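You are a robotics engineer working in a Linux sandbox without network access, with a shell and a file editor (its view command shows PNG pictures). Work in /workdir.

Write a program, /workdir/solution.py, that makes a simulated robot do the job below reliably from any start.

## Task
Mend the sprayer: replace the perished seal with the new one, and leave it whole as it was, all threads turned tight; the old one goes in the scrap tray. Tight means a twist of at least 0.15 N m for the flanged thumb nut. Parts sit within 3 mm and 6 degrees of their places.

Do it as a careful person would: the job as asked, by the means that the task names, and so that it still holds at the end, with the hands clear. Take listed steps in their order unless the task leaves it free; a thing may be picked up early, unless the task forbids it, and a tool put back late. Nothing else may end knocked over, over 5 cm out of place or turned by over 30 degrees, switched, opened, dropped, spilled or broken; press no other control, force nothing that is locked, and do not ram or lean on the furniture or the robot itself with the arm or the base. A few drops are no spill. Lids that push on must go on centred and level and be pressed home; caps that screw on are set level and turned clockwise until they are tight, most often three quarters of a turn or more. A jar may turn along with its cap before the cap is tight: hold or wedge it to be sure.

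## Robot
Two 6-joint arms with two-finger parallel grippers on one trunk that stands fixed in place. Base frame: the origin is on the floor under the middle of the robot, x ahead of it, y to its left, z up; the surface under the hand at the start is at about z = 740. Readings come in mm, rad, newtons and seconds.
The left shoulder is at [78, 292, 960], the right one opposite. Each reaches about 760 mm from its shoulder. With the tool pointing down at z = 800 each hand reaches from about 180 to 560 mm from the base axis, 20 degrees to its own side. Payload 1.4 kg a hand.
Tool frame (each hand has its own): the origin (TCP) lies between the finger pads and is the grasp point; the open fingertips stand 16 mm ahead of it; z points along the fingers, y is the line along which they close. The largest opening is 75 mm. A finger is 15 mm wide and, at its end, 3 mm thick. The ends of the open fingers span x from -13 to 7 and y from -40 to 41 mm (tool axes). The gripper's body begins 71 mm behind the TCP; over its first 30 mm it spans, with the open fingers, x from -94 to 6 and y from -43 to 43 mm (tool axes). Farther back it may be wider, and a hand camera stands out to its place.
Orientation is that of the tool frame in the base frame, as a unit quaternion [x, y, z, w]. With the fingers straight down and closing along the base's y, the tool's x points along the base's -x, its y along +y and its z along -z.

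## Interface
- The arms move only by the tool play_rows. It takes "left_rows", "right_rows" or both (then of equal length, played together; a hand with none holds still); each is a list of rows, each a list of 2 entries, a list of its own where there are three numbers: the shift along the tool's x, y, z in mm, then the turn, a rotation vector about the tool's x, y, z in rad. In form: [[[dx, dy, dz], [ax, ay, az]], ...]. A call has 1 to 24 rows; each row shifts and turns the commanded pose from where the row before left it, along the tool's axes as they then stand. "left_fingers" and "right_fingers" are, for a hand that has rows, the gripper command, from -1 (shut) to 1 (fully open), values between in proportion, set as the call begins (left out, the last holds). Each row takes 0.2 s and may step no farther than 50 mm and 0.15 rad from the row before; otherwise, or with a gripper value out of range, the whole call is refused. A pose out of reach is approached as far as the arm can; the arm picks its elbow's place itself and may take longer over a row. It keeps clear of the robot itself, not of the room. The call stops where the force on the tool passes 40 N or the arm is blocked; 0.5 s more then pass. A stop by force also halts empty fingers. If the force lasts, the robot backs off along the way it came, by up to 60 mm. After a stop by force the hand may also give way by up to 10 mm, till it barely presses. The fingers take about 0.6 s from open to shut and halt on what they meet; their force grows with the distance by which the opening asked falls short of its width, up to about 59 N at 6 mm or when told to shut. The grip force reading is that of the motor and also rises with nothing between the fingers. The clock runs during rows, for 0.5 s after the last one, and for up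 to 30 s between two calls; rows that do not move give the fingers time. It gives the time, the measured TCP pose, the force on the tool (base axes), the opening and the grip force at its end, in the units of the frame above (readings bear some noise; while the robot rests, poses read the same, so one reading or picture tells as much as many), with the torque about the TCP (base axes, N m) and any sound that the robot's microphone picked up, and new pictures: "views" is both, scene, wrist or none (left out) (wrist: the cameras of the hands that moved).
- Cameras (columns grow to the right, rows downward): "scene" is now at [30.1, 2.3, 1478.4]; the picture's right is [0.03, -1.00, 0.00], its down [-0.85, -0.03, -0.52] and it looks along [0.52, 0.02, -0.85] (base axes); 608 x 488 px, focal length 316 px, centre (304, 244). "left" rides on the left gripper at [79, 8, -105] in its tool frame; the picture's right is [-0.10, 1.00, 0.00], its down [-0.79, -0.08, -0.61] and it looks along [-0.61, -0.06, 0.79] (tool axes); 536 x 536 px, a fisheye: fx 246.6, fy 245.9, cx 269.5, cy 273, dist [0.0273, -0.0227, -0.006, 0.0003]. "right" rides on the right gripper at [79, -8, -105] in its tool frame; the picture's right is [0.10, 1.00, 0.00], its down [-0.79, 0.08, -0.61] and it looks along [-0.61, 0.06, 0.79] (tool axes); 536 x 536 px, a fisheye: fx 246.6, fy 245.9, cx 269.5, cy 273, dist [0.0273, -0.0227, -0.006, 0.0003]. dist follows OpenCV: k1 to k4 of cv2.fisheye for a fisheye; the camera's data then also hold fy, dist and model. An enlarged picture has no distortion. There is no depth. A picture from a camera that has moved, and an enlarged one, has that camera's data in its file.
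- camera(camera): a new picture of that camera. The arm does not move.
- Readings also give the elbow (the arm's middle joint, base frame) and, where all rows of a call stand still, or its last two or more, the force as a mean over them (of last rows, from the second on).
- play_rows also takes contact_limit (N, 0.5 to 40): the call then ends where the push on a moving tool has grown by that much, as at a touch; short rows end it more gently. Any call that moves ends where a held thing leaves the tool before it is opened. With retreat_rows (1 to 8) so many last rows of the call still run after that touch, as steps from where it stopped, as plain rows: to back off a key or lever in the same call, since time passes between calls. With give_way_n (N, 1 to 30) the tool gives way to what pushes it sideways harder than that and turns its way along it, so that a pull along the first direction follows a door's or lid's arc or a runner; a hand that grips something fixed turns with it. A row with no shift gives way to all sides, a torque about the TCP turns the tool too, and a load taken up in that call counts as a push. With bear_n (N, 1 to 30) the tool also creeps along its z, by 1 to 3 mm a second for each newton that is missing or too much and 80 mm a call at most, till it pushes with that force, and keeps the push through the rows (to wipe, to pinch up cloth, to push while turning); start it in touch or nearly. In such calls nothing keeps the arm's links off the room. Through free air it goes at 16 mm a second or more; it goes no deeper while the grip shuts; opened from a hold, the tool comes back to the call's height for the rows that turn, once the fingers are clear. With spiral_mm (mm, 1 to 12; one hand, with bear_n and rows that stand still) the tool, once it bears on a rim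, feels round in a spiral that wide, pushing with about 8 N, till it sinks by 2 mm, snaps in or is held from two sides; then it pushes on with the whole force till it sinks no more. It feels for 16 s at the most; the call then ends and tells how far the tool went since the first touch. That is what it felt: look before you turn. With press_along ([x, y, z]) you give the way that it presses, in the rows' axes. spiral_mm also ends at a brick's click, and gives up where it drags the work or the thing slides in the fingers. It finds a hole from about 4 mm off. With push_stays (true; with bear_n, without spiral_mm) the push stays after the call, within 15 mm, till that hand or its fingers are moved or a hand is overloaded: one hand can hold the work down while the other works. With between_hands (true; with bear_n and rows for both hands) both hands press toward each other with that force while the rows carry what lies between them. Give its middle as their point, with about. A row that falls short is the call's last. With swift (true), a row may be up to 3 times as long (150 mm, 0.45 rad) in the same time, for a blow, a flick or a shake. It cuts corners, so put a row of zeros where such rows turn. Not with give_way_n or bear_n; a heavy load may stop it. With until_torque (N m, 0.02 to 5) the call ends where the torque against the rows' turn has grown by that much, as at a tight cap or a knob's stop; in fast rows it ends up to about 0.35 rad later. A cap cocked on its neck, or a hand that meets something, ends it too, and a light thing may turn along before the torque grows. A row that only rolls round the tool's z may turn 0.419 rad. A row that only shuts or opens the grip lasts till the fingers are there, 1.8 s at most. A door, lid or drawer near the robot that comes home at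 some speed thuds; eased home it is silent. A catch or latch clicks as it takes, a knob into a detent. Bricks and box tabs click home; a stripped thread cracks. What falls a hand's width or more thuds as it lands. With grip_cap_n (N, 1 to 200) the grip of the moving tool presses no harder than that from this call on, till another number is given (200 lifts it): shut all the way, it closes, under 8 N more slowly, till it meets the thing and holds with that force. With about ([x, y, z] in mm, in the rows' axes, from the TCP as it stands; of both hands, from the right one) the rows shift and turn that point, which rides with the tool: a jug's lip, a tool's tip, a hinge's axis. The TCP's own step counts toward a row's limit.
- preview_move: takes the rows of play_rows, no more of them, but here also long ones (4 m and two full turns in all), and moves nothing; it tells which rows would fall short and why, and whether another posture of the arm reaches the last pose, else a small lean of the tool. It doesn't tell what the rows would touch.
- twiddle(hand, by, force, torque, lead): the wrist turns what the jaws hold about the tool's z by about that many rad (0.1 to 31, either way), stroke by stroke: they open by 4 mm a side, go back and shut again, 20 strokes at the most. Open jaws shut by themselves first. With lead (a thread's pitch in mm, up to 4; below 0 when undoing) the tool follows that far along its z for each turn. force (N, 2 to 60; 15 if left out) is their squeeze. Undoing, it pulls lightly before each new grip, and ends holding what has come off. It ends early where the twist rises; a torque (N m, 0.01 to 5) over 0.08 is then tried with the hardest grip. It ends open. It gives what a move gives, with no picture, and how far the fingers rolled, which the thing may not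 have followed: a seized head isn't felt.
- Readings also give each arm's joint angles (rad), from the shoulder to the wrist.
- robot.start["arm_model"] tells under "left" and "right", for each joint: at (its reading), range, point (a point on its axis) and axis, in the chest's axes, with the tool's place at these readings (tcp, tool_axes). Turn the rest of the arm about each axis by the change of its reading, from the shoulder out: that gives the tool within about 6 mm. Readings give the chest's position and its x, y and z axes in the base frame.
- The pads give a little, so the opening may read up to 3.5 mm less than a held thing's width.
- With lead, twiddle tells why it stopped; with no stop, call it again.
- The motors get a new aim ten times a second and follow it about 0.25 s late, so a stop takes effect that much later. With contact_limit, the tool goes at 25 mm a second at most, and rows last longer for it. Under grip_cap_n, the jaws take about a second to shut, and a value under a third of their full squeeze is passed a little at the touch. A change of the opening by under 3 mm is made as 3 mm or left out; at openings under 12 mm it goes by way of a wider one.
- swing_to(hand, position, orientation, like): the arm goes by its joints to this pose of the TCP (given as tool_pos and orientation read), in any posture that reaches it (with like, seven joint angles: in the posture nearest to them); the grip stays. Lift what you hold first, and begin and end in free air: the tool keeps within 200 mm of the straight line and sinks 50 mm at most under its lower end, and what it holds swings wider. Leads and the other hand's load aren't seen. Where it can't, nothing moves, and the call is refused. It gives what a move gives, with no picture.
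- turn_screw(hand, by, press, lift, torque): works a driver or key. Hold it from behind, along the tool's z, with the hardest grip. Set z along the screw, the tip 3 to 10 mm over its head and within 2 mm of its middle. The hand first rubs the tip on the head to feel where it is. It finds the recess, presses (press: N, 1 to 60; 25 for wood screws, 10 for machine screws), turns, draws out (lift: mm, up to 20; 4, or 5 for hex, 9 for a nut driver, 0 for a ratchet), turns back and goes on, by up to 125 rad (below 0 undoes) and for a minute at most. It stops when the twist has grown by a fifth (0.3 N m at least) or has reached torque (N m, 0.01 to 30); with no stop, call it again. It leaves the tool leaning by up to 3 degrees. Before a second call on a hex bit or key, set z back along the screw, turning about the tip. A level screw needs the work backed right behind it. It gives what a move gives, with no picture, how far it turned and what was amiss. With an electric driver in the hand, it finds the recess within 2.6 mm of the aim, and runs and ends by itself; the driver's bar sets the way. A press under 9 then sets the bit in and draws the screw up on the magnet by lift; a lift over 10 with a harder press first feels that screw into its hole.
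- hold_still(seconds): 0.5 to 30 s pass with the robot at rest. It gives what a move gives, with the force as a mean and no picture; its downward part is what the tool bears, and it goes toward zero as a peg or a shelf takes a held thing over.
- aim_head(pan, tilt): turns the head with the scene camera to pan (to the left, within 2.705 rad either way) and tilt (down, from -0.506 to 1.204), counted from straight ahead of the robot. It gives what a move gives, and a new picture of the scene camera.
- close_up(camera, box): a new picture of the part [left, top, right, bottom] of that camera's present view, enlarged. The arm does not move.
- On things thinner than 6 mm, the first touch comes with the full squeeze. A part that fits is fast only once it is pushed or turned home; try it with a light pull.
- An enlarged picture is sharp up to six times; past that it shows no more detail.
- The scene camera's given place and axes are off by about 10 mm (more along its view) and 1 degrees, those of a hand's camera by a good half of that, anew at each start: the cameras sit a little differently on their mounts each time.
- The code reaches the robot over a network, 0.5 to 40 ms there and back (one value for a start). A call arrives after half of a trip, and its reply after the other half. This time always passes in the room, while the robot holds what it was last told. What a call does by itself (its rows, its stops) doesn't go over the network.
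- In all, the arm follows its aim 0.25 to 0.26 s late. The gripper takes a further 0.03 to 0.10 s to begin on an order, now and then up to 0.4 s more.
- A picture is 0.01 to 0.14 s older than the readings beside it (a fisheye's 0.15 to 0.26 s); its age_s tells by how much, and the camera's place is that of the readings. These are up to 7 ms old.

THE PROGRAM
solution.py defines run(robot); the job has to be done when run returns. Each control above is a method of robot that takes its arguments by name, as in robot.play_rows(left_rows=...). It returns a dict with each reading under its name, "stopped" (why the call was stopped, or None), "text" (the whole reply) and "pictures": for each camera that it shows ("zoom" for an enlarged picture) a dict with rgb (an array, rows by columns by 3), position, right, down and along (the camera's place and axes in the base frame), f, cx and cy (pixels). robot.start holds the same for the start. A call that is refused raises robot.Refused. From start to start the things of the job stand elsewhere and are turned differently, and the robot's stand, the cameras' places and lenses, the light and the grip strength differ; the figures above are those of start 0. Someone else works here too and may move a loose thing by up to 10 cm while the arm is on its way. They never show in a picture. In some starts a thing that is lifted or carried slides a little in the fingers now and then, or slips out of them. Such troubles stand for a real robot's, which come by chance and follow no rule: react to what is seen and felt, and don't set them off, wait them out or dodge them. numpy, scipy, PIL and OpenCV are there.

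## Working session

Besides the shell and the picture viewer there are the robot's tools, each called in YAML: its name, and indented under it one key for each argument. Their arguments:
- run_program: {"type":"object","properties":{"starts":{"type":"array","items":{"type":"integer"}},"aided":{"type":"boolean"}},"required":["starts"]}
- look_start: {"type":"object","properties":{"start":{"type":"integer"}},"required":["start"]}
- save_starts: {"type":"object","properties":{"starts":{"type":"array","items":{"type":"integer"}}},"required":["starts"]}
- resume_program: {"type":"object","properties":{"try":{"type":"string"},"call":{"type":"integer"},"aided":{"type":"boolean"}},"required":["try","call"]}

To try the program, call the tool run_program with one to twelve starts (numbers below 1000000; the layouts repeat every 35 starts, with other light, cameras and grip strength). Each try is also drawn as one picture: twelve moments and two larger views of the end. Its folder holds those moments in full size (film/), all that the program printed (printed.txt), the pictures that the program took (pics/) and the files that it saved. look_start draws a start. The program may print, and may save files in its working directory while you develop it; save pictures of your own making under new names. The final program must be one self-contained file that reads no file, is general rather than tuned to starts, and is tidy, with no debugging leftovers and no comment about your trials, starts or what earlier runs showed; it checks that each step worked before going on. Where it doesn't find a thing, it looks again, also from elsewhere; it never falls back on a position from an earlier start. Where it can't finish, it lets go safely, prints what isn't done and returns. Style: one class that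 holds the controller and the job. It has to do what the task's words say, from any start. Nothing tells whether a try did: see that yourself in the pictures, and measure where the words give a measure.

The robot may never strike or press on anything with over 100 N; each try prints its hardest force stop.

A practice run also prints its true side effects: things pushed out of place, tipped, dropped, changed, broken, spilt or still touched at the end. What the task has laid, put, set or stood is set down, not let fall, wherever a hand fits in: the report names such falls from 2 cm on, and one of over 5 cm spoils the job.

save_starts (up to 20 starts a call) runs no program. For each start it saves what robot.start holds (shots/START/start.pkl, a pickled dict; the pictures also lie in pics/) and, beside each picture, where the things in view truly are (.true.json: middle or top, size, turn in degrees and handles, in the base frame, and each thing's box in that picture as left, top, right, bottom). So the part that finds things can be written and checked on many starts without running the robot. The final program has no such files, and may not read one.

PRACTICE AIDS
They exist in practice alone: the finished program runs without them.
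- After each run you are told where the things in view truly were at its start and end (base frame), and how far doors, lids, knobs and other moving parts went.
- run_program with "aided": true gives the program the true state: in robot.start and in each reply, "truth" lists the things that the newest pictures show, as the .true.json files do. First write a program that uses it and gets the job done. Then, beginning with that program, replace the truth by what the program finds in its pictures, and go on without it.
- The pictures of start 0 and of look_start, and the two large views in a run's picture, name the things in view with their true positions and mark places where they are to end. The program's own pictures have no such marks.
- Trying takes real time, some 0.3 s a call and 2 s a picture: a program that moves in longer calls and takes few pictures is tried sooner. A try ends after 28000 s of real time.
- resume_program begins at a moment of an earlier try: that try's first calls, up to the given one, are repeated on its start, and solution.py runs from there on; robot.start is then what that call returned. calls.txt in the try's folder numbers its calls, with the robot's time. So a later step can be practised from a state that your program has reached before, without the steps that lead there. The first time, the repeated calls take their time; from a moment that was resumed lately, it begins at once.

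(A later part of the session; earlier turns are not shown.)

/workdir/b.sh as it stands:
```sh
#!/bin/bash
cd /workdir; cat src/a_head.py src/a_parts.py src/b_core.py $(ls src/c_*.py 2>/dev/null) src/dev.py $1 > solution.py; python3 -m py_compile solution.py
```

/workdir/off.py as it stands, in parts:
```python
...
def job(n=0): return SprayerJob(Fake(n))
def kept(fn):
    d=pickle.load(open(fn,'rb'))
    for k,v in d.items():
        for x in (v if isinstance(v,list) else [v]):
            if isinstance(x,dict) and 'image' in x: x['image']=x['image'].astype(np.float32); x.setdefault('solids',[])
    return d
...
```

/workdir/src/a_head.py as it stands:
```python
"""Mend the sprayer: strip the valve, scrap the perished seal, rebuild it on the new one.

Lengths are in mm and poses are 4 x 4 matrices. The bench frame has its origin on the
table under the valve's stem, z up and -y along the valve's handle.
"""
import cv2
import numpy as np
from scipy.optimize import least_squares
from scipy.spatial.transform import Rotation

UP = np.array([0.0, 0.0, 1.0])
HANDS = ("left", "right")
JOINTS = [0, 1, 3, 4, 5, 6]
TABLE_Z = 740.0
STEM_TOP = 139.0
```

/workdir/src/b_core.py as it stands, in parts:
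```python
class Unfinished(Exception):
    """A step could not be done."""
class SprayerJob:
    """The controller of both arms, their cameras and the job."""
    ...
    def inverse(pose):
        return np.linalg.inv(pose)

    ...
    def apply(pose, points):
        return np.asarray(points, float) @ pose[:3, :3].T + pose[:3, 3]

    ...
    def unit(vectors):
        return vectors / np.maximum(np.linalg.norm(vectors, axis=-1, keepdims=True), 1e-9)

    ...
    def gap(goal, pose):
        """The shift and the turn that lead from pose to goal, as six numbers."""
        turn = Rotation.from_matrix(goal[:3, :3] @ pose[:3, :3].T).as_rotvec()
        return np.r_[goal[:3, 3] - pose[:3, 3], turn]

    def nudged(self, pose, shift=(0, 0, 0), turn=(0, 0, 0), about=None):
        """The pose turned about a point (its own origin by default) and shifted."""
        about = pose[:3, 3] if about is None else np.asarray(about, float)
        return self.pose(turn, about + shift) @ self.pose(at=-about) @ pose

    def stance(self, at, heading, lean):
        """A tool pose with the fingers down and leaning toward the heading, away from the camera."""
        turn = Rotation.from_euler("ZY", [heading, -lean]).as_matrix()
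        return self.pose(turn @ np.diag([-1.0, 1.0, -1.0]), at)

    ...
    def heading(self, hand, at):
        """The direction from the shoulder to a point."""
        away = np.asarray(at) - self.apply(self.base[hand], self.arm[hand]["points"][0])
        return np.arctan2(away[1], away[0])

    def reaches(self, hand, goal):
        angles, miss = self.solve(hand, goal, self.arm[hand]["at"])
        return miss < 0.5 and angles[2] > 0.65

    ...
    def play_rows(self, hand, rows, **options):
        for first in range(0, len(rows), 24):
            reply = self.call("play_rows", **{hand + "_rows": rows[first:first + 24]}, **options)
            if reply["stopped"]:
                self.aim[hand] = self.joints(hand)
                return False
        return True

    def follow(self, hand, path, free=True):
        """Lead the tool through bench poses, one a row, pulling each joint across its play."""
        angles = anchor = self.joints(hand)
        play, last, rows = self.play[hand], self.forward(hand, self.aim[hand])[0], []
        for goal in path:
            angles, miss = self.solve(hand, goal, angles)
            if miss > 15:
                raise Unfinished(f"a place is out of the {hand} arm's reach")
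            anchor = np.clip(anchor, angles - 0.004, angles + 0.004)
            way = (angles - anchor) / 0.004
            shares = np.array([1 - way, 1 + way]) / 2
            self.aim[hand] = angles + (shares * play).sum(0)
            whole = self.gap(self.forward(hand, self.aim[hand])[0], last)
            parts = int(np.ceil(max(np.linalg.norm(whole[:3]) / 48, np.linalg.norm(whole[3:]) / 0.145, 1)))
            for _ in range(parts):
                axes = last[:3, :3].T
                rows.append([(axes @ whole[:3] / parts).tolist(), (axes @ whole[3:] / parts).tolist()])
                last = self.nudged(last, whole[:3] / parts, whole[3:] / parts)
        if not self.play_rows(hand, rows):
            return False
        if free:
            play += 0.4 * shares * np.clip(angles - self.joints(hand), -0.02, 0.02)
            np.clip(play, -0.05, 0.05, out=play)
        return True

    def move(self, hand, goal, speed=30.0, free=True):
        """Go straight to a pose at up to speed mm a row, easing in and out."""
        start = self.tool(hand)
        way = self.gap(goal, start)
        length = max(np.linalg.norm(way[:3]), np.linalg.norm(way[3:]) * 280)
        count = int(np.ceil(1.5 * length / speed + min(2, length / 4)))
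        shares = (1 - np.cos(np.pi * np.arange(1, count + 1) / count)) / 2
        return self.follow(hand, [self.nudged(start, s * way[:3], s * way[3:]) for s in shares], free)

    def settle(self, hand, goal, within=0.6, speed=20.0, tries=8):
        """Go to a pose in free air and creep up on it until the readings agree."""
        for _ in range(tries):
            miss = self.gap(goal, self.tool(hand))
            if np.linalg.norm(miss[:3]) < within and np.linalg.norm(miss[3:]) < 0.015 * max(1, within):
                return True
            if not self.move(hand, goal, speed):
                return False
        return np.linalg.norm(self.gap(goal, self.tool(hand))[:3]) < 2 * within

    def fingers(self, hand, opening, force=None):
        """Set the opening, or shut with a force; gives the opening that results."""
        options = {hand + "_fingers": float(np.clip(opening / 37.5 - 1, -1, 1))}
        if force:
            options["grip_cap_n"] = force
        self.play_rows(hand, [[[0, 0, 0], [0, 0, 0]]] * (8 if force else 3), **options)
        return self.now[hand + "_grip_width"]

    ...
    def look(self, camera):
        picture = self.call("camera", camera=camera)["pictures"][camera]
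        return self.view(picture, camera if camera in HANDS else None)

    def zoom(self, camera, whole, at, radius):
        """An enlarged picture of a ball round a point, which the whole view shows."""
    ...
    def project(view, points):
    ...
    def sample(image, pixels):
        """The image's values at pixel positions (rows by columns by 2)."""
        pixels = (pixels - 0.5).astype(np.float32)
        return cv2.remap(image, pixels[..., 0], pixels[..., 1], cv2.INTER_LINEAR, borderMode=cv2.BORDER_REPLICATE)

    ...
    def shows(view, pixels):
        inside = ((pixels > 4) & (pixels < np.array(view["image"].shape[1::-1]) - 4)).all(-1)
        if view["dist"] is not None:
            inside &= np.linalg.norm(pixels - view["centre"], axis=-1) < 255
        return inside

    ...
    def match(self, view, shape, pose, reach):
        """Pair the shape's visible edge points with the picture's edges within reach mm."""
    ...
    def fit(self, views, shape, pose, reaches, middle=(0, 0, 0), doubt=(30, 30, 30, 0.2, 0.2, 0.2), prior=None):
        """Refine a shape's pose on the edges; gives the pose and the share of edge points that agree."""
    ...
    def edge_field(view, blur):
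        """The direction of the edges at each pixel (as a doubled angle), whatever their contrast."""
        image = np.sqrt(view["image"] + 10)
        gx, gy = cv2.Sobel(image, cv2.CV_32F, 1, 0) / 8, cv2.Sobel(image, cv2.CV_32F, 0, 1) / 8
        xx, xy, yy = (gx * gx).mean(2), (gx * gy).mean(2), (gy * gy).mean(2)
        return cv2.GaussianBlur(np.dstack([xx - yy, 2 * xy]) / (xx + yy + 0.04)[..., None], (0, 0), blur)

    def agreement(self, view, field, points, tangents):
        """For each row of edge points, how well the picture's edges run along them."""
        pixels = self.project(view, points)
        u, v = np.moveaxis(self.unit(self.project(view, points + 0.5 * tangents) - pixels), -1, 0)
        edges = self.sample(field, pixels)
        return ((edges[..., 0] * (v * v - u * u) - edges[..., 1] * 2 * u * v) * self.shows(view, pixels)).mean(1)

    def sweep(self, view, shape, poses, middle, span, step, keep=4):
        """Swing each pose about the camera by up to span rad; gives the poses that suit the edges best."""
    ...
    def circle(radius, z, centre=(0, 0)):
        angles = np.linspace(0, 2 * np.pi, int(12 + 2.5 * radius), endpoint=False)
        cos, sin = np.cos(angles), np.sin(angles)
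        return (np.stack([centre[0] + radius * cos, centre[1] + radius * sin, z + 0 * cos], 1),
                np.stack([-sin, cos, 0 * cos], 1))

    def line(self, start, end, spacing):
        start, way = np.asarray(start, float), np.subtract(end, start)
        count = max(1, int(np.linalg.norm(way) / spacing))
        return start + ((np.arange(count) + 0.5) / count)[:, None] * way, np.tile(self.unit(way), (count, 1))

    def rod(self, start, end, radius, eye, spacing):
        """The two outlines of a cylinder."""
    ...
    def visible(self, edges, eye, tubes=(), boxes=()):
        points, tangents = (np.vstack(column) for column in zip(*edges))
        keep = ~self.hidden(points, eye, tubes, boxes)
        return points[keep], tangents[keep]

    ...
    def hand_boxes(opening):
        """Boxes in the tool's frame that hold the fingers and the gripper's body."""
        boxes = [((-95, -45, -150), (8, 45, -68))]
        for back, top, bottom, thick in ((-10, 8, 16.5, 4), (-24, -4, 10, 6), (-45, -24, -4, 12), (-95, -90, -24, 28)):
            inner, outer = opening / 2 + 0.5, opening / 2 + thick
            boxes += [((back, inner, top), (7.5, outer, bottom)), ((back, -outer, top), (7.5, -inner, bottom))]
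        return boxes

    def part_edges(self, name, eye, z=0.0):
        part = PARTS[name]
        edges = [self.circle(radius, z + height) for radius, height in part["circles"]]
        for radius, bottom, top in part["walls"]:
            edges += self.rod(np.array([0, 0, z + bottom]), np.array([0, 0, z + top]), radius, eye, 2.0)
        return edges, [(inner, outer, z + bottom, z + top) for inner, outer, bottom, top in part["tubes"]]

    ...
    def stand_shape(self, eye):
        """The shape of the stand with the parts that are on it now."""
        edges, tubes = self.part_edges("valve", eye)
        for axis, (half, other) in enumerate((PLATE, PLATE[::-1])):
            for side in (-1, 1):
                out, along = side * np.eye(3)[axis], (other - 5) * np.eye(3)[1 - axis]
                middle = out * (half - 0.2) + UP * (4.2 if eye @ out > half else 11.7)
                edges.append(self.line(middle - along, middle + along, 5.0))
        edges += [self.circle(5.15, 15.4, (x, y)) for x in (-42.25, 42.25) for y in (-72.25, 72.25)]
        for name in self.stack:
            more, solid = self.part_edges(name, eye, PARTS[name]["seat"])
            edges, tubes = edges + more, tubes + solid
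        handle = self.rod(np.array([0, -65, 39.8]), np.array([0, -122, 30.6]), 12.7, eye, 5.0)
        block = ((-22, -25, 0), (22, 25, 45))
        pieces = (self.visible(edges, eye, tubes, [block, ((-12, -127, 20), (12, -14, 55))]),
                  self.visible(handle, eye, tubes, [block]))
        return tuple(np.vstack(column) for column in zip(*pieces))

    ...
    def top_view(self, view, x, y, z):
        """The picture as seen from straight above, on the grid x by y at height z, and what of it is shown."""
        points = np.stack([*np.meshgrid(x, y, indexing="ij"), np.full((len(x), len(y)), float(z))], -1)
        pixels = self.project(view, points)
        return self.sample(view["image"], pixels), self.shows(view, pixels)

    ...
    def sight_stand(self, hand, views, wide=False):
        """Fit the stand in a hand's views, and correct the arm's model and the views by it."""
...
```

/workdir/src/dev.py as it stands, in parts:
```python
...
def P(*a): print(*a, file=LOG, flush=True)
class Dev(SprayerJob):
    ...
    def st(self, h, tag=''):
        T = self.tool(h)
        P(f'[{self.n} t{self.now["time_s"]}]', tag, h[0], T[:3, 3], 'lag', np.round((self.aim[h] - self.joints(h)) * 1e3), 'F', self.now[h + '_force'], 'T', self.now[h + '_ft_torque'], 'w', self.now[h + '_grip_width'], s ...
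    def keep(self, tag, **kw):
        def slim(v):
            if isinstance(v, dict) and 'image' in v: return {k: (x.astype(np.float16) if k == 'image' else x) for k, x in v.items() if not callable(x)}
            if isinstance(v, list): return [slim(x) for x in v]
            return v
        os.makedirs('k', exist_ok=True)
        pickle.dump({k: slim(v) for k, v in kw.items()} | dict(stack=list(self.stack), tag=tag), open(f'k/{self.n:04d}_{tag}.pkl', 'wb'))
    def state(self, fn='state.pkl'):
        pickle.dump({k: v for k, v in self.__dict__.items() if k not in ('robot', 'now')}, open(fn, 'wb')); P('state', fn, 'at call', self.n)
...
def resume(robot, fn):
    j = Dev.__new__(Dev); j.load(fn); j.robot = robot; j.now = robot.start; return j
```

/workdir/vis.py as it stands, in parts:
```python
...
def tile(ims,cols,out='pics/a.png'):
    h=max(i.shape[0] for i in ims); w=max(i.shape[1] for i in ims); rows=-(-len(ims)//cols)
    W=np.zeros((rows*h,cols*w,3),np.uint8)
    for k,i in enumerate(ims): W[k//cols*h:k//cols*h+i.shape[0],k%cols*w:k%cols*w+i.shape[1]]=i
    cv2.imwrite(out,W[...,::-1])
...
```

```bash
cd /workdir; cat > src/a_parts.py <<'E'

PLATE = (55.0, 85.1)
FINGER_OUTLINE = (
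    ([(7, 39.0, 12.6), (7, 39.73, 10.22), (7, 40.84, 4.12), (7, 42.37, -4.32), (7, 43.81, -11.98)], 2.0),
    ([(7, 38.0, 13.4), (7, 38.8, 13.4)], 0.2),
    ([(3.6, 37.5, 16.2), (-4.5, 37.5, 16.25)], 1.0),
    ([(-6.6, 37.5, 15.5), (-12.55, 37.5, 9.12), (-18.87, 37.5, 2.11), (-22.9, 37.5, -3.66)], 1.5),
)
PINCH = np.array([1.0, 0.0, 13.0])

# Heights count from a part's foot. seat: where the foot belongs on the stem. circles: edges, as
# (radius, height). tubes: the body, as (inner, outer, bottom, top). patch: a circle on which it
# has its tint, log(red / green) and log(blue / green). grip: the fingertips' height, the width
# there and the squeeze.
SEAL = dict(seat=82, radius=22.5, height=10, circles=[(22.4, 9.55), (22.35, 0.2), (5.02, 8.85), (6.2, 10.1)],
            tubes=[(5, 22.4, 0, 9.5)], patch=(14, 10), grip=(2.5, 45, 14))
PARTS = {
    "old seal": dict(SEAL, tint=(0.27, -0.28)),
    "new seal": dict(SEAL, tint=(-1.08, -0.75)),
    "strainer": dict(seat=92, radius=24.5, height=12,
                     circles=[(24.3, 11.8), (21.2, 11.9), (9.12, 11.95), (5.14, 10.55), (6.33, 11.85)],
                     tubes=[(5, 24.3, 0, 11.6)], patch=(15, 12), tint=(-0.03, 0.0), grip=(2.5, 49, 16)),
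    "face": dict(seat=104, radius=26.5, height=20,
                 circles=[(26.5, 9.25), (26.5, 0.25), (20, 19.74), (19.97, 10.2), (5.02, 19.02), (6.25, 20.2)],
                 tubes=[(5, 26.5, 0, 9.3), (5, 20, 9, 19.7)], patch=(11, 20), tint=(-0.01, -0.04), grip=(13, 40, 18)),
    "ring": dict(seat=114, radius=29, height=10,
                 circles=[(29, 9.3), (29, 0.22), (20.76, 8.3), (20.78, 1.03), (22.24, 9.91)],
                 tubes=[(20.8, 29, 0, 9.2)], patch=(25.5, 10), tint=(-0.95, 0.78), grip=(2.5, 58, None)),
    "nut": dict(seat=124, radius=23.5, height=20, circles=[(23.5, 2.4), (13.8, 19.7), (4.3, 19.1), (5.24, 19.85)],
                tubes=[(4.3, 23.5, 0, 2.4), (4.3, 14, 1.5, 19.6)], patch=(10, 20), tint=(0.22, -1.07), grip=(7, 28, 25)),
    "tray": dict(radius=65, height=30, patch=(30, 4), tint=(1.5, -0.13)),
}
VALVE_TUBES = [(-1, 25, 62, 82), (-1, 15, 45, 63), (-1, 4.45, 81, 125), (-1, 3.4, 124, STEM_TOP)]
BARE_TINTS = {0.0: (0.0, -0.06), 8.0: (0.17, -1.33)}
E
python3 - <<'E'
s=open('/workdir/src/b_core.py').read()
old=s[s.index('    def part_edges(self'):s.index('        for axis, (half, other) in enumerate((PLATE')]
new='''    def part_edges(self, name, z=0.0):
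        part = PARTS[name]
        return ([self.circle(radius, z + height) for radius, height in part["circles"]],
                [(inner, outer, z + bottom, z + top) for inner, outer, bottom, top in part["tubes"]])

    def part_shape(self, name, blocked=()):
        """The shape of a part that stands on z = 0, partly hidden by further tubes."""
        if name == "tray":
            return self.tray_shape
        edges, tubes = self.part_edges(name)
        return lambda eye: self.visible(edges, eye, [*tubes, *blocked])

    def tray_shape(self, eye):
        edges = []
        for out in np.array([(1, 0, 0), (0, 1, 0), (-1, 0, 0), (0, -1, 0)], float):
            along = 48 * np.cross(UP, out)
            middle = 60 * out + UP if eye @ out > 85 else 65 * out + 29.5 * UP
            edges.append(self.line(middle - along, middle + along, 4.0))
        return self.visible(edges, eye)

    def stand_shape(self, eye):
        """The shape of the stand with the parts that are on it now."""
        edges, tubes = [self.circle(2.96, STEM_TOP), self.circle(4.45, 125.3)], list(VALVE_TUBES)
        edges += self.rod(84 * UP, 124 * UP, 4.45, eye, 1.5) + self.rod(126 * UP, 137.5 * UP, 3.95, eye, 1.0)
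        if not self.stack:
            edges.append(self.circle(25, 82))
'''
s=s.replace(old,new).replace('self.part_edges(name, eye, PARTS[name]["seat"])','self.part_edges(name, PARTS[name]["seat"])')
s=s.replace('def follow(self, hand, path, free=True):','def follow(self, hand, path, free=True, **options):').replace('        if not self.play_rows(hand, rows):\n','        if not self.play_rows(hand, rows, **options):\n')
old=s[s.index('    def move(self'):s.index('    def settle(')]
new='''    def bearing(self, hand, tool):
        """The direction that a tool pose faces, within half a turn of the arm's own."""
        own = self.heading(hand, tool[:3, 3])
        return own + (np.arctan2(-tool[0, 1], tool[1, 1]) - own + np.pi) % (2 * np.pi) - np.pi

    def line_of_poses(self, hand, start, goal, speed):
        """Poses from start to goal at up to speed mm a row, easing in and out."""
        spin = (self.bearing(hand, goal) - self.bearing(hand, start)) * UP
        way = self.gap(self.nudged(goal, turn=-spin), start)
        length = max(np.linalg.norm(way[:3]), np.linalg.norm(way[3:] + spin) * 230)
        count = int(np.ceil(1.5 * length / speed + min(2, length / 4)))
        shares = (1 - np.cos(np.pi * np.arange(1, count + 1) / count)) / 2
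        return [self.nudged(self.nudged(start, s * way[:3], s * way[3:]), turn=s * spin) for s in shares]

    def move(self, hand, *goals, speed=35.0, free=True):
        """Go in straight lines through poses."""
        path = [self.tool(hand)]
        for goal in goals:
            path += self.line_of_poses(hand, path[-1], goal, speed)
        return self.follow(hand, path[1:], free)

'''
s=s.replace(old,new).replace('self.move(hand, goal, speed)','self.move(hand, goal, speed=speed)')
s=s.replace('* (8 if force else 3)','* (4 if force else 2)')
open('/workdir/src/b_core.py','w').write(s)
E
cat > src/c_1find.py <<'E'

    # ------------------------------------------------------------------ finding loose things

    def observe(self, hand, at, radius=48):
        whole = self.look(hand)
        return [whole, self.zoom(hand, whole, np.asarray(at, float), radius)]

    def tint(self, view, points):
        """The colour along each row of points, whatever its brightness."""
        colour = np.log(self.sample(view["image"], self.project(view, points)) + 6)
        return np.median(colour[..., [0, 2]] - colour[..., [1]], axis=1)

    def off_tint(self, view, name, places, turn=np.eye(3)):
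        """How far the colour at each place is from a part's own; 1 is the most that light explains."""
        part = PARTS[name]
        patch = self.circle(*part["patch"])[0][::5] @ turn.T
        tolerance = 0.2 + 0.3 * np.linalg.norm(part["tint"])
        return np.linalg.norm(self.tint(view, places[:, None] + patch) - part["tint"], axis=1) / tolerance

    def fit_part(self, view, name, guesses, doubt, span=0.04, blocked=()):
        """Fit a part near one of the guesses; gives its pose, or None if it is not there."""
        shape, middle = self.part_shape(name, blocked), PARTS[name]["height"] / 2 * UP
        sight = self.unit(self.apply(guesses[0], middle) - view["eye"])
        guesses = [self.nudged(guess, sight * depth) for guess in guesses for depth in (-5, 0, 5)]
        pose, share = max((self.fit([view], shape, guess, (2, 1.5, 1, 0.7, 0.5), middle, doubt)
                           for guess in self.sweep(view, shape, guesses, middle, span, 0.005)),
                          key=lambda fit: fit[1])
        return pose if share > 0.55 and self.off_tint(view, name, pose[None, :3, 3], pose[:3, :3])[0] < 1 else None

    def spot(self, view, name, centre, span):
        """The pose of a thing that lies flat within span of a point, roughly, or None."""
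        shape, grid = self.part_shape(name), np.arange(-span, span + 1, 3.0)
        places = centre + np.stack([*np.meshgrid(grid, grid), np.zeros((len(grid),) * 2)], -1).reshape(-1, 3)
        places = places[self.shows(view, self.project(view, places))]
        places = places[self.off_tint(view, name, places) < 1] if len(places) else places
        if not len(places):
            return None
        field = self.edge_field(view, max(1.0, 1.8 * view["f"][0] / np.linalg.norm(centre - view["eye"])))
        guesses = []
        for yaw in np.arange(0, np.pi / 2, 0.13) if name == "tray" else [0]:
            pose = self.pose(yaw * UP, np.median(places, 0))
            points, tangents = (column @ pose[:3, :3].T for column in shape(self.apply(self.inverse(pose), view["eye"])))
            every = 1 + len(points) // 120
            merit = self.agreement(view, field, places[:, None] + points[::every], tangents[::every])
            for _ in range(3):
                best = places[merit.argmax()]
                guesses.append((merit.max(), self.pose(yaw * UP, best)))
                merit[np.linalg.norm(places - best, axis=1) < 12] = -1
        pose, share = max((self.fit([view], shape, guess, (4, 3, 2, 1.5, 1), doubt=(30, 30, 5, 0.02, 0.02, 0.2))
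                           for _, guess in sorted(guesses, key=lambda item: -item[0])[:3]), key=lambda fit: fit[1])
        return pose if share > 0.55 and self.off_tint(view, name, pose[None, :3, 3])[0] < 1 else None

    def bare_places(self, view):
        """Places on the table or the spares board round which the view shows nothing lying."""
        x, y = np.arange(-170, 100, 2.5), np.arange(-330, 420, 2.5)
        image, shown = self.top_view(view, x, y, 3)
        grid = np.stack([*np.meshgrid(x, y, indexing="ij"), np.zeros(shown.shape)], -1)
        colour = cv2.GaussianBlur(np.log(image + 10), (0, 0), 0.8)
        rough = np.hypot(*np.gradient(colour, axis=(0, 1))).max(-1) > 0.035
        places = []
        for z, tint in BARE_TINTS.items():
            bare = shown & ~rough & (np.linalg.norm(colour[..., [0, 2]] - colour[..., [1]] - tint, axis=-1) < 0.3)
            room = 2.5 * cv2.distanceTransform(np.pad(bare, 1).astype(np.uint8), cv2.DIST_L2, 5)[1:-1, 1:-1]
            places += list(grid[::3, ::3][room[::3, ::3] > 40] + z * UP)
        return places
E
cat > src/c_2hand.py <<'E'

    # ------------------------------------------------------------------ keeping clear

    def obstacles(self, but=None):
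        """What stands on the bench: pose, half sizes of a rectangle, a radius round it, and the top."""
        things = [(np.eye(4), (0, 0), 30, 146), (np.eye(4), PLATE, 0, 16),
                  (self.pose(at=(0, -55, 0)), (10, 60), 15, 58)]
        for name, pose in self.lying.items():
            part, half = PARTS[name], 50 if name == "tray" else 0
            if name != but:
                things.append((pose, (half, half), part["radius"] - half, pose[2, 3] + part["height"]))
        return things

    def clearance(self, points, but=None):
        """How near the points come to anything on the bench."""
        least = np.inf
        for pose, half, radius, top in self.obstacles(but):
            local = self.apply(self.inverse(pose), points)[:, :2]
            beside = np.linalg.norm(np.maximum(np.abs(local) - half, 0), axis=1) - radius
            least = min(least, np.maximum(beside, points[:, 2] - top).min())
        return least

    def hull(self, hand, opening):
        """Points round the hand, its camera and what it holds, in the tool's frame."""
        shares = np.mgrid[0:1:5j, 0:1:3j, 0:1:2j].reshape(3, -1).T
        boxes = self.hand_boxes(opening) + [((0, -25, -150), (100, 25, -88))]
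        points = [low + shares * np.subtract(high, low) for low, high in boxes]
        if self.held[hand]:
            name, pose = self.held[hand]
            points.append(self.apply(pose, self.circle(PARTS[name]["radius"], 0)[0][::4]))
        return np.vstack(points)

    def travel(self, hand, goal):
        """Go to a pose by way of the lowest height at which the hand clears everything."""
        start, hull = self.tool(hand), self.hull(hand, self.now[hand + "_grip_width"])
        for height in (60, 90, 120, 150, 175, 200):
            ends = [self.nudged(pose, max(0, height - pose[2, 3]) * UP) for pose in (start, goal)]
            path = self.line_of_poses(hand, *ends, 25)[1:-1]
            if all(self.clearance(self.apply(pose, hull)) > 14 for pose in path):
                break
        if not self.move(hand, *ends, goal):
            self.move(hand, *ends[1:], goal)

    def pinch(self, at, heading, lean):
        """The tool pose whose fingers stand round an upright axis, with their lowest corners at a point."""
        tool = self.stance((0, 0, 0), heading, lean)
        return self.nudged(tool, at + UP * (3.2 * np.cos(lean) + 3.6 * np.sin(lean)) - self.apply(tool, PINCH))

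    def holding(self, hand, at, heading):
        """The tool pose that keeps the held part level, with its foot at a point."""
        pose = self.held[hand][1]
        tool = self.stance((0, 0, 0), heading, 0)
        axis = tool[:3, :3] @ pose[:3, 2]
        lean = np.arctan2(axis[:2] @ (np.cos(heading), np.sin(heading)), axis[2])
        tool = self.stance((0, 0, 0), heading, lean)
        return self.nudged(tool, at - (tool @ pose)[:3, 3])

    def best_heading(self, hand, at, pose_at, opening, but=None):
        """The heading in reach at which the hand has the most room to come down, and that room."""
        own, hull, best = self.heading(hand, at), self.hull(hand, opening), (None, -np.inf)
        for turn in sorted(np.arange(-1.5, 1.6, 0.15), key=abs):
            tool = pose_at(own + turn)
            room = min(self.clearance(self.apply(tool, hull), but), 16)
            if room > best[1] + 1 and self.reaches(hand, tool) and self.reaches(hand, self.nudged(tool, 60 * UP)):
                best = own + turn, room
        return best

    # ------------------------------------------------------------------ picking and putting

    def grip(self, hand, name):
        """Shut the fingers on a part; tells whether the opening then is the part's width."""
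        _, width, force = PARTS[name]["grip"]
        opening = self.fingers(hand, 0, force) if force else self.fingers(hand, width - RING_SQUEEZE)
        return -3.5 < opening - width < 1.5

    def release(self, hand, name):
        self.held[hand] = None
        self.fingers(hand, PARTS[name]["grip"][1] + 17)

    def sight_held(self, hand, views):
        """See how the held part sits in the fingers; tells whether it is still there."""
        name, in_hand = self.held[hand]
        tool = self.tool(hand)
        pivot = self.apply(tool, PINCH)
        guesses = [self.nudged(tool @ in_hand, turn=tool[:3, 1] * tilt, about=pivot) for tilt in (0, -0.2, 0.2)]
        pose = self.fit_part(views[1], name, guesses, (10, 10, 10, 0.1, 0.1, 0.01), 0.06)
        if pose is None:
            return False
        self.held[hand] = name, self.inverse(tool) @ pose
        for view in views:
            view["solids"].append((self.inverse(view["pose"]) @ pose, [
                (-1, outer + 1, bottom - 1, top + 1) for _, outer, bottom, top in PARTS[name]["tubes"]], ()))
        return True

    def lower(self, hand, goal, most):
        """Go down to a pose, and on by up to most mm, until the hand is borne; gives its height over the pose."""
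        for depth in np.arange(3, most + 1, 3):
            self.move(hand, self.nudged(goal, -depth * UP), speed=6, free=False)
            height = self.tool(hand)[2, 3] - goal[2, 3]
            if height + depth > 3:
                break
        return height
E
sed -i 's/^PINCH = .*/&\nRING_SQUEEZE = 2.0/' src/a_parts.py
cat > t25.py <<'E'
from off import *
import time
j=job(14); j.stack=[]; ims=[]
for tag in ('nut_held','ring_held','strainer_held','old seal_held','bare_high','bare_low'):
    d=kept(glob.glob(f'runs/012_start14/k/*{tag}.pkl')[0]); v=d['views'][0]; t=time.time(); pl=j.bare_places(v)
    im=np.ascontiguousarray(v['image'].astype(np.uint8))
    for p in pl: cv2.circle(im,tuple(int(x) for x in j.project(v,p)),1,(255,0,255),-1)
    out=[]
    for n,c in (('new seal',(0,200,4)),('tray',(0,-230,0)),('nut',(-100,0,0)),('ring',(-100,0,0)),('face',(-100,0,0)),('strainer',(-100,-50,0)),('old seal',(-100,50,0))):
        T=j.spot(v,n,np.array(c,float),130); out.append((n,None if T is None else np.round(T[:3,3]).tolist()))
        if T is not None:
            for uv in j.project(v,j.match(v,j.part_shape(n),T,1)[0])[::2]: cv2.circle(im,tuple(int(x) for x in uv),0,(0,255,0),-1)
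    print(tag,len(pl),round(time.time()-t,1),out); ims.append(im)
tile(ims,3)
E
python3 t25.py
```

```text
nut_held 96 1.4 [('new seal', [-1.0, 207.0, 5.0]), ('tray', [6.0, -234.0, -5.0]), ('nut', None), ('ring', None), ('face', None), ('strainer', None), ('old seal', None)]
ring_held 78 1.4 [('new seal', [-1.0, 207.0, 5.0]), ('tray', [6.0, -233.0, -6.0]), ('nut', [-109.0, 56.0, -5.0]), ('ring', None), ('face', None), ('strainer', None), ('old seal', None)]
strainer_held 24 1.3 [('new seal', [-1.0, 207.0, 4.0]), ('tray', [6.0, -233.0, -5.0]), ('nut', [-109.0, 56.0, -5.0]), ('ring', [-107.0, -11.0, -2.0]), ('face', [-109.0, -78.0, 1.0]), ('strainer', [-111.0, -86.0, -4.0]), ('old seal', [23.0, -24.0, -3.0])]
old seal_held 27 1.5 [('new seal', [-2.0, 207.0, 4.0]), ('tray', [7.0, -234.0, -5.0]), ('nut', [-109.0, 56.0, -4.0]), ('ring', [-107.0, -11.0, -2.0]), ('face', [-109.0, -79.0, 1.0]), ('strainer', [-109.0, -152.0, -2.0]), ('old seal', None)]
bare_high 28 1.3 [('new seal', [-1.0, 207.0, 5.0]), ('tray', [15.0, -227.0, -2.0]), ('nut', [-109.0, 56.0, -3.0]), ('ring', [-107.0, -11.0, -1.0]), ('face', [-109.0, -78.0, 2.0]), ('strainer', [-109.0, -152.0, -3.0]), ('old seal', [-85.0, 120.0, 1.0])]
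bare_low 62 1.0 [('new seal', [-1.0, 209.0, 3.0]), ('tray', [3.0, -229.0, -1.0]), ('nut', [-108.0, 58.0, -5.0]), ('ring', [-107.0, -11.0, -0.0]), ('face', None), ('strainer', None), ('old seal', [-85.0, 121.0, -2.0])]
```

View /workdir/pics/a.png

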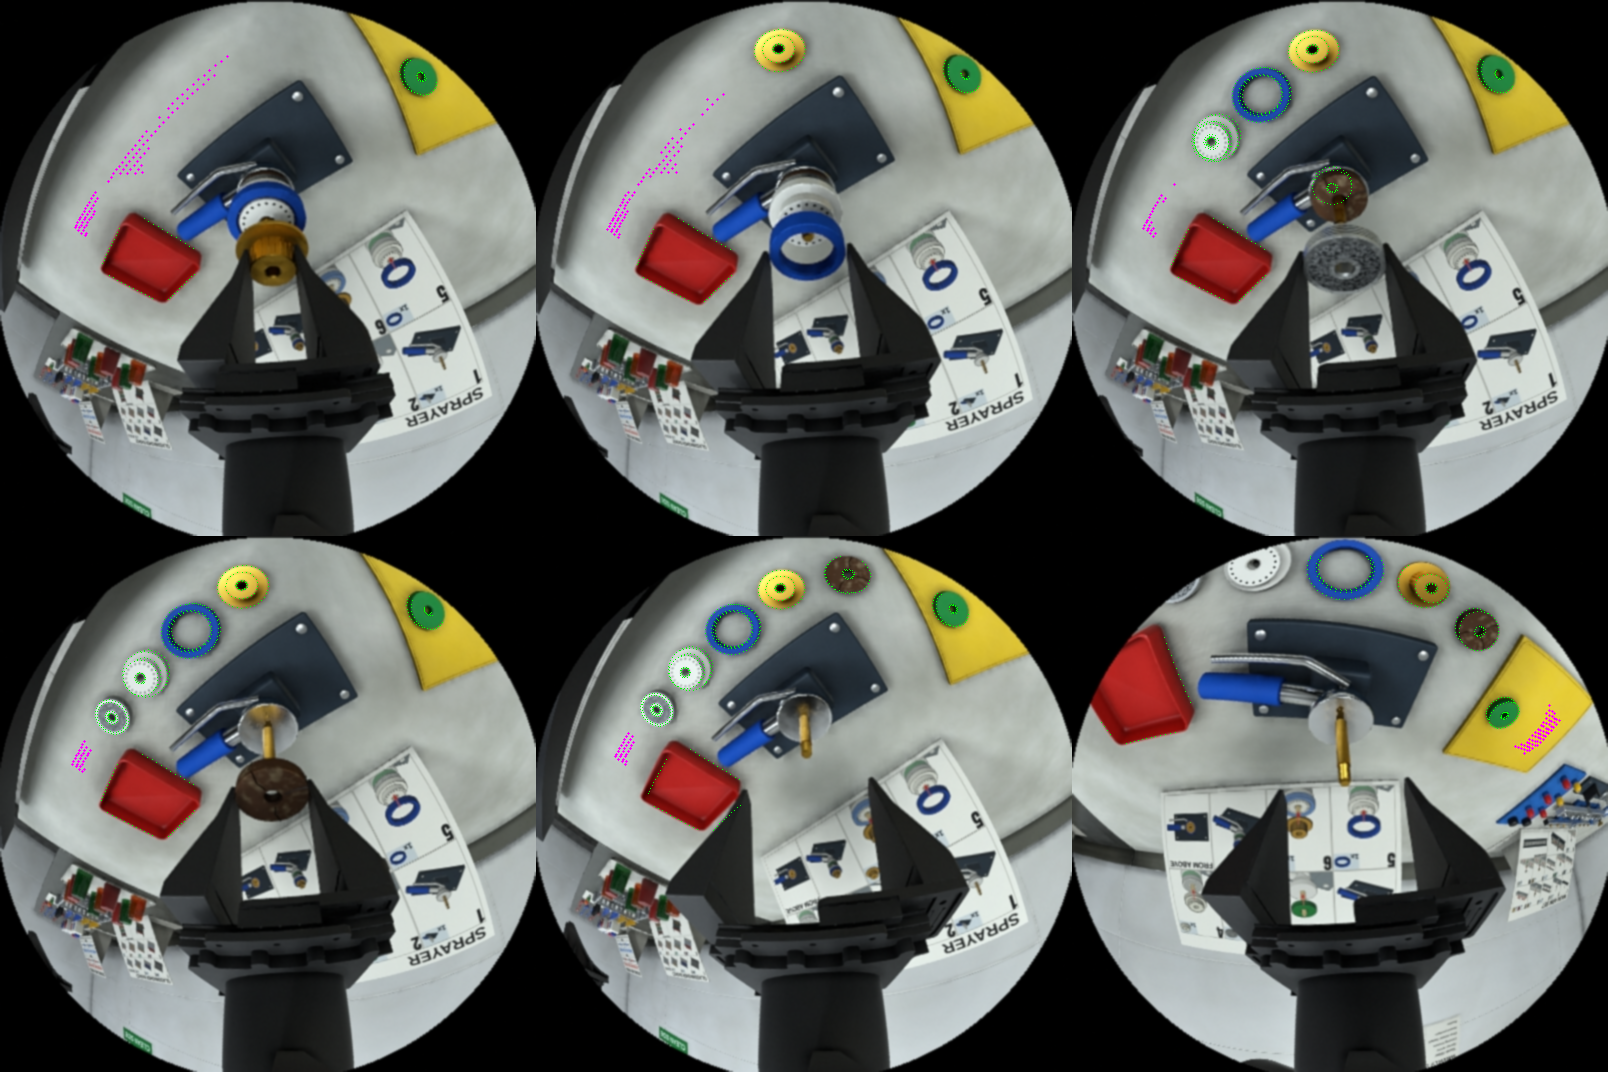

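```bash
cd /workdir; cat > src/c_3steps.py <<'E'

    def approach(self, hand, name, lean):
        """Hover over a lying part and see exactly where it is; gives the pose that grips it."""
        part = PARTS[name]
        rise, width, _ = part["grip"]
        for _ in range(5):
            at = self.lying[name][:3, 3]
            heading, _ = self.best_heading(hand, at, lambda h: self.pinch(at + rise * UP, h, lean), width + 17, name)
            if heading is None:
                return None
            self.travel(hand, self.pinch(at + (part["height"] + 16) * UP, heading, lean))
            views = self.observe(hand, at + part["height"] / 2 * UP)
            pose = self.fit_part(views[1], name, [self.pose(at=at)], (30, 30, 10, 0.03, 0.03, 0.01), 0.08)
            if pose is not None:
                self.lying[name] = pose
                return self.pinch(pose[:3, 3] + rise * UP, heading, lean)
            pose = self.spot(views[0], name, at, 140)
            self.lying[name] = self.search(hand, name) if pose is None else pose
        raise Unfinished(f"the {name} was not found")

    def take_lying(self, hand, name, lean):
        """Pick a part up from where it lies; tells whether the hand reaches it."""
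        for _ in range(5):
            self.release(hand, name)
            tool = self.approach(hand, name, lean)
            if tool is None:
                return False
            self.settle(hand, self.nudged(tool, (PARTS[name]["height"] + 2) * UP), 1.5, tries=2)
            self.settle(hand, tool, 0.8, speed=10, tries=4)
            if self.grip(hand, name):
                self.held[hand] = name, self.inverse(self.tool(hand)) @ self.lying[name]
                self.move(hand, self.nudged(tool, 20 * UP), speed=12)
                if self.sight_held(hand, self.observe(hand, self.held_at(hand))):
                    del self.lying[name]
                    return True
                self.move(hand, tool, speed=12)
            self.release(hand, name)
            self.move(hand, self.nudged(tool, 30 * UP), speed=15)
        raise Unfinished(f"the {name} could not be picked up")

    def held_at(self, hand):
        """Where the foot of the held part is."""
        return (self.tool(hand) @ self.held[hand][1])[:3, 3]
E
cat >> src/dev.py <<'E'
NM={'nut':'flanged thumb nut','ring':'bumper ring','face':'spray face','strainer':'gauze strainer','old seal':'perished seal','new seal':'new seal','tray':'scrap tray'}
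def _tr(self,name):
    T=getattr(self,'truth',{})
    if NM[name] not in T or 'spray valve stand' not in T: return ''
    t=T[NM[name]]; s=T['spray valve stand']['centre']
    return f"true {[t['centre'][0]-s[0],t['centre'][1]-s[1]-21,t['centre'][2]-740-PARTS[name]['height']/2]} tilt {t['tilt']} yaw {t['yaw']}"
Dev.tr=_tr
def _observe(self,hand,at,radius=48):
    vs=SprayerJob.observe(self,hand,at,radius)
    self.keep('obs',views=vs,tool=self.tool(hand),truth=dict(getattr(self,'truth',{})),held=self.held[hand],hand=hand,lying=dict(self.lying)); return vs
Dev.observe=_observe
def _fit(self,*a,**k):
    r=SprayerJob.fit(self,*a,**k); self.shares=getattr(self,'shares',[])[-30:]+[r[1]]; return r
Dev.fit=_fit
def _fp(self,view,name,guesses,*a,**k):
    self.shares=[0]; T=SprayerJob.fit_part(self,view,name,guesses,*a,**k)
    P(f'   [{self.n}] fit',name,'q%.2f'%max(self.shares),None if T is None else (T[:3,3],np.degrees(T[:2,2])),'guess',guesses[0][:3,3],self.tr(name)); return T
Dev.fit_part=_fp
def _ss(self,hand,views,wide=False):
    self.shares=[0]; a=self.tool(hand); ok=SprayerJob.sight_stand(self,hand,views,wide)
    P(f'   [{self.n}] stand',hand[0],ok,'wide'*wide,'q%.2f'%max(self.shares),self.gap(self.tool(hand),a)*[1,1,1,57,57,57],'trim',self.trim[hand][:3,3]); return ok
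Dev.sight_stand=_ss
def _fg(self,hand,opening,force=None):
    w=SprayerJob.fingers(self,hand,opening,force); self.st(hand,f'fingers {opening} {force}'); return w
Dev.fingers=_fg
E
cat > e8.py <<'E'
def both(j,h):
    vs=j.observe(h,(STEM_TOP-8)*UP,58); j.sight_held(h,vs); j.sight_stand(h,vs); P('   inhand',j.held[h][1][:3,3],np.degrees(j.held[h][1][:2,2]),'at',j.held_at(h),j.tr(j.held[h][0]))
def run(robot):
    j=resume(robot,'/workdir/runs/012_start14/state.pkl'); h='left'; az=j.heading(h,[0,0,0]); lean=0.18
    j.lying={n:j.pose(at=p) for n,p in {'nut':(-109,56,0),'ring':(-107,-11,0),'face':(-109,-79,0),'strainer':(-109,-150,0),'old seal':(-85,120,0),'new seal':(0,207,8),'tray':(5,-230,0)}.items()}
    d=np.array([np.cos(az),np.sin(az),0]); e=np.cross(UP,d)
    for name,offs in (('new seal',[1.5*d,-1.5*d,2.5*e,3.5*e,0*e]),('strainer',[2*d,0*d]),('face',[-2*d,0*d]),('ring',[0*d])):
        j.take_lying(h,name,lean); seat=PARTS[name]['seat']; top=124 if name=='ring' else STEM_TOP
        j.travel(h,j.holding(h,(STEM_TOP+30)*UP,az)); both(j,h)
        j.settle(h,j.holding(h,(top+5)*UP,az)); both(j,h); j.state(name.replace(' ','')+'.pkl')
        for k,o in enumerate(offs):
            j.settle(h,j.holding(h,(top+3)*UP+o,az),speed=8); a=j.held_at(h)
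            j.move(h,j.holding(h,(top-9)*UP+o,az),speed=3,free=False); P('OFF',o@d,o@e,a-o,j.held_at(h)-o); j.st(h)
        j.move(h,j.holding(h,(seat+3)*UP,az),speed=8,free=False); j.st(h,'near seat'); P('lower',j.lower(h,j.holding(h,seat*UP,az),9)); j.st(h,'seat')
        j.release(h,name); j.stack.append(name); j.move(h,j.nudged(j.tool(h),30*UP),speed=15)
        vs=j.observe(h,(seat+8)*UP); j.sight_stand(h,vs); j.fit_part(vs[1],name,[j.pose(at=seat*UP)],(10,10,10,.1,.1,.01),blocked=[(-1,4.8,0,STEM_TOP-seat)])
        j.move(h,j.pinch(160*UP,az,lean))
    j.state()
E
./b.sh e8.py
```

```text
(no output)
```

resume_program:
  try: "runs/012_start14"
  call: 326
  aided: true

```text
start 14: the program ran to its end; ended at 803 s after 219 calls; force stops 0; side effects: none; picture: runs/013_start14/film.png
truly, at the start (base frame, mm): new seal middle [362.0, 316.0, 753.0], turned -51.0 degrees; gauze strainer middle [365.0, 111.0, 838.0], turned -90.0 degrees; spray face middle [365.0, 111.0, 854.0], turned -90.0 degrees; bumper ring middle [365.0, 111.0, 859.0], turned -90.0 degrees; flanged thumb nut middle [365.0, 111.0, 874.0], turned -90.0 degrees; perished seal middle [365.0, 111.0, 827.0], turned -90.0 degrees; scrap tray top [370.0, -119.0, 744.0], turned 98.0 degrees; scrap tray middle [370.0, -119.0, 755.0], turned -82.0 degrees; yellow spares board middle [364.0, 380.0, 744.0], turned -93.0 degrees; green water glass middle [402.0, -584.0, 784.0], turned 90.0 degrees; red coffee beaker middle [500.0, -584.0, 782.0], turned 90.0 degrees; spray valve stand middle [365.0, 90.0, 809.0], turned -90.0 degrees; amber water glass middle [598.0, -584.0, 781.0], turned 90.0 degrees; red coffee beaker middle [402.0, -664.0, 782.0], turned 90.0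 degrees; white drip tray middle [500.0, -664.0, 746.0], turned -90.0 degrees; wash jet middle [452.0, 600.0, 763.0], turned 90.0 degrees
truly, at the end (base frame, mm): new seal middle [353.0, 116.0, 844.0], turned -119.0 degrees; gauze strainer middle [365.0, 111.0, 870.0], turned -120.0 degrees; spray face middle [518.0, -18.0, 750.0], turned -103.0 degrees; bumper ring middle [258.0, 100.0, 745.0], turned -125.0 degrees; flanged thumb nut middle [256.0, 167.0, 750.0], turned 161.0 degrees; perished seal middle [279.0, 232.0, 745.0], turned -128.0 degrees; scrap tray top [370.0, -119.0, 744.0], turned 98.0 degrees; spray valve stand middle [365.0, 90.0, 809.0], turned -90.0 degrees; green water glass middle [402.0, -584.0, 784.0], turned 90.0 degrees; red coffee beaker middle [500.0, -584.0, 782.0], turned 90.0 degrees; red coffee beaker middle [402.0, -664.0, 782.0], turned 90.0 degrees; scrap tray middle [370.0, -119.0, 755.0], turned -82.0 degrees; yellow spares board middle [364.0, 380.0, 744.0], turned -93.0 degrees; amber water glass middle [598.0, -584.0, 781.0], turned 90.0 degrees; leaflet middle [659.0, 42.0, 873.0], turned -81.0 degrees; white drip tray middle [500.0, -664.0, 746.0], turned -90.0 degrees
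```

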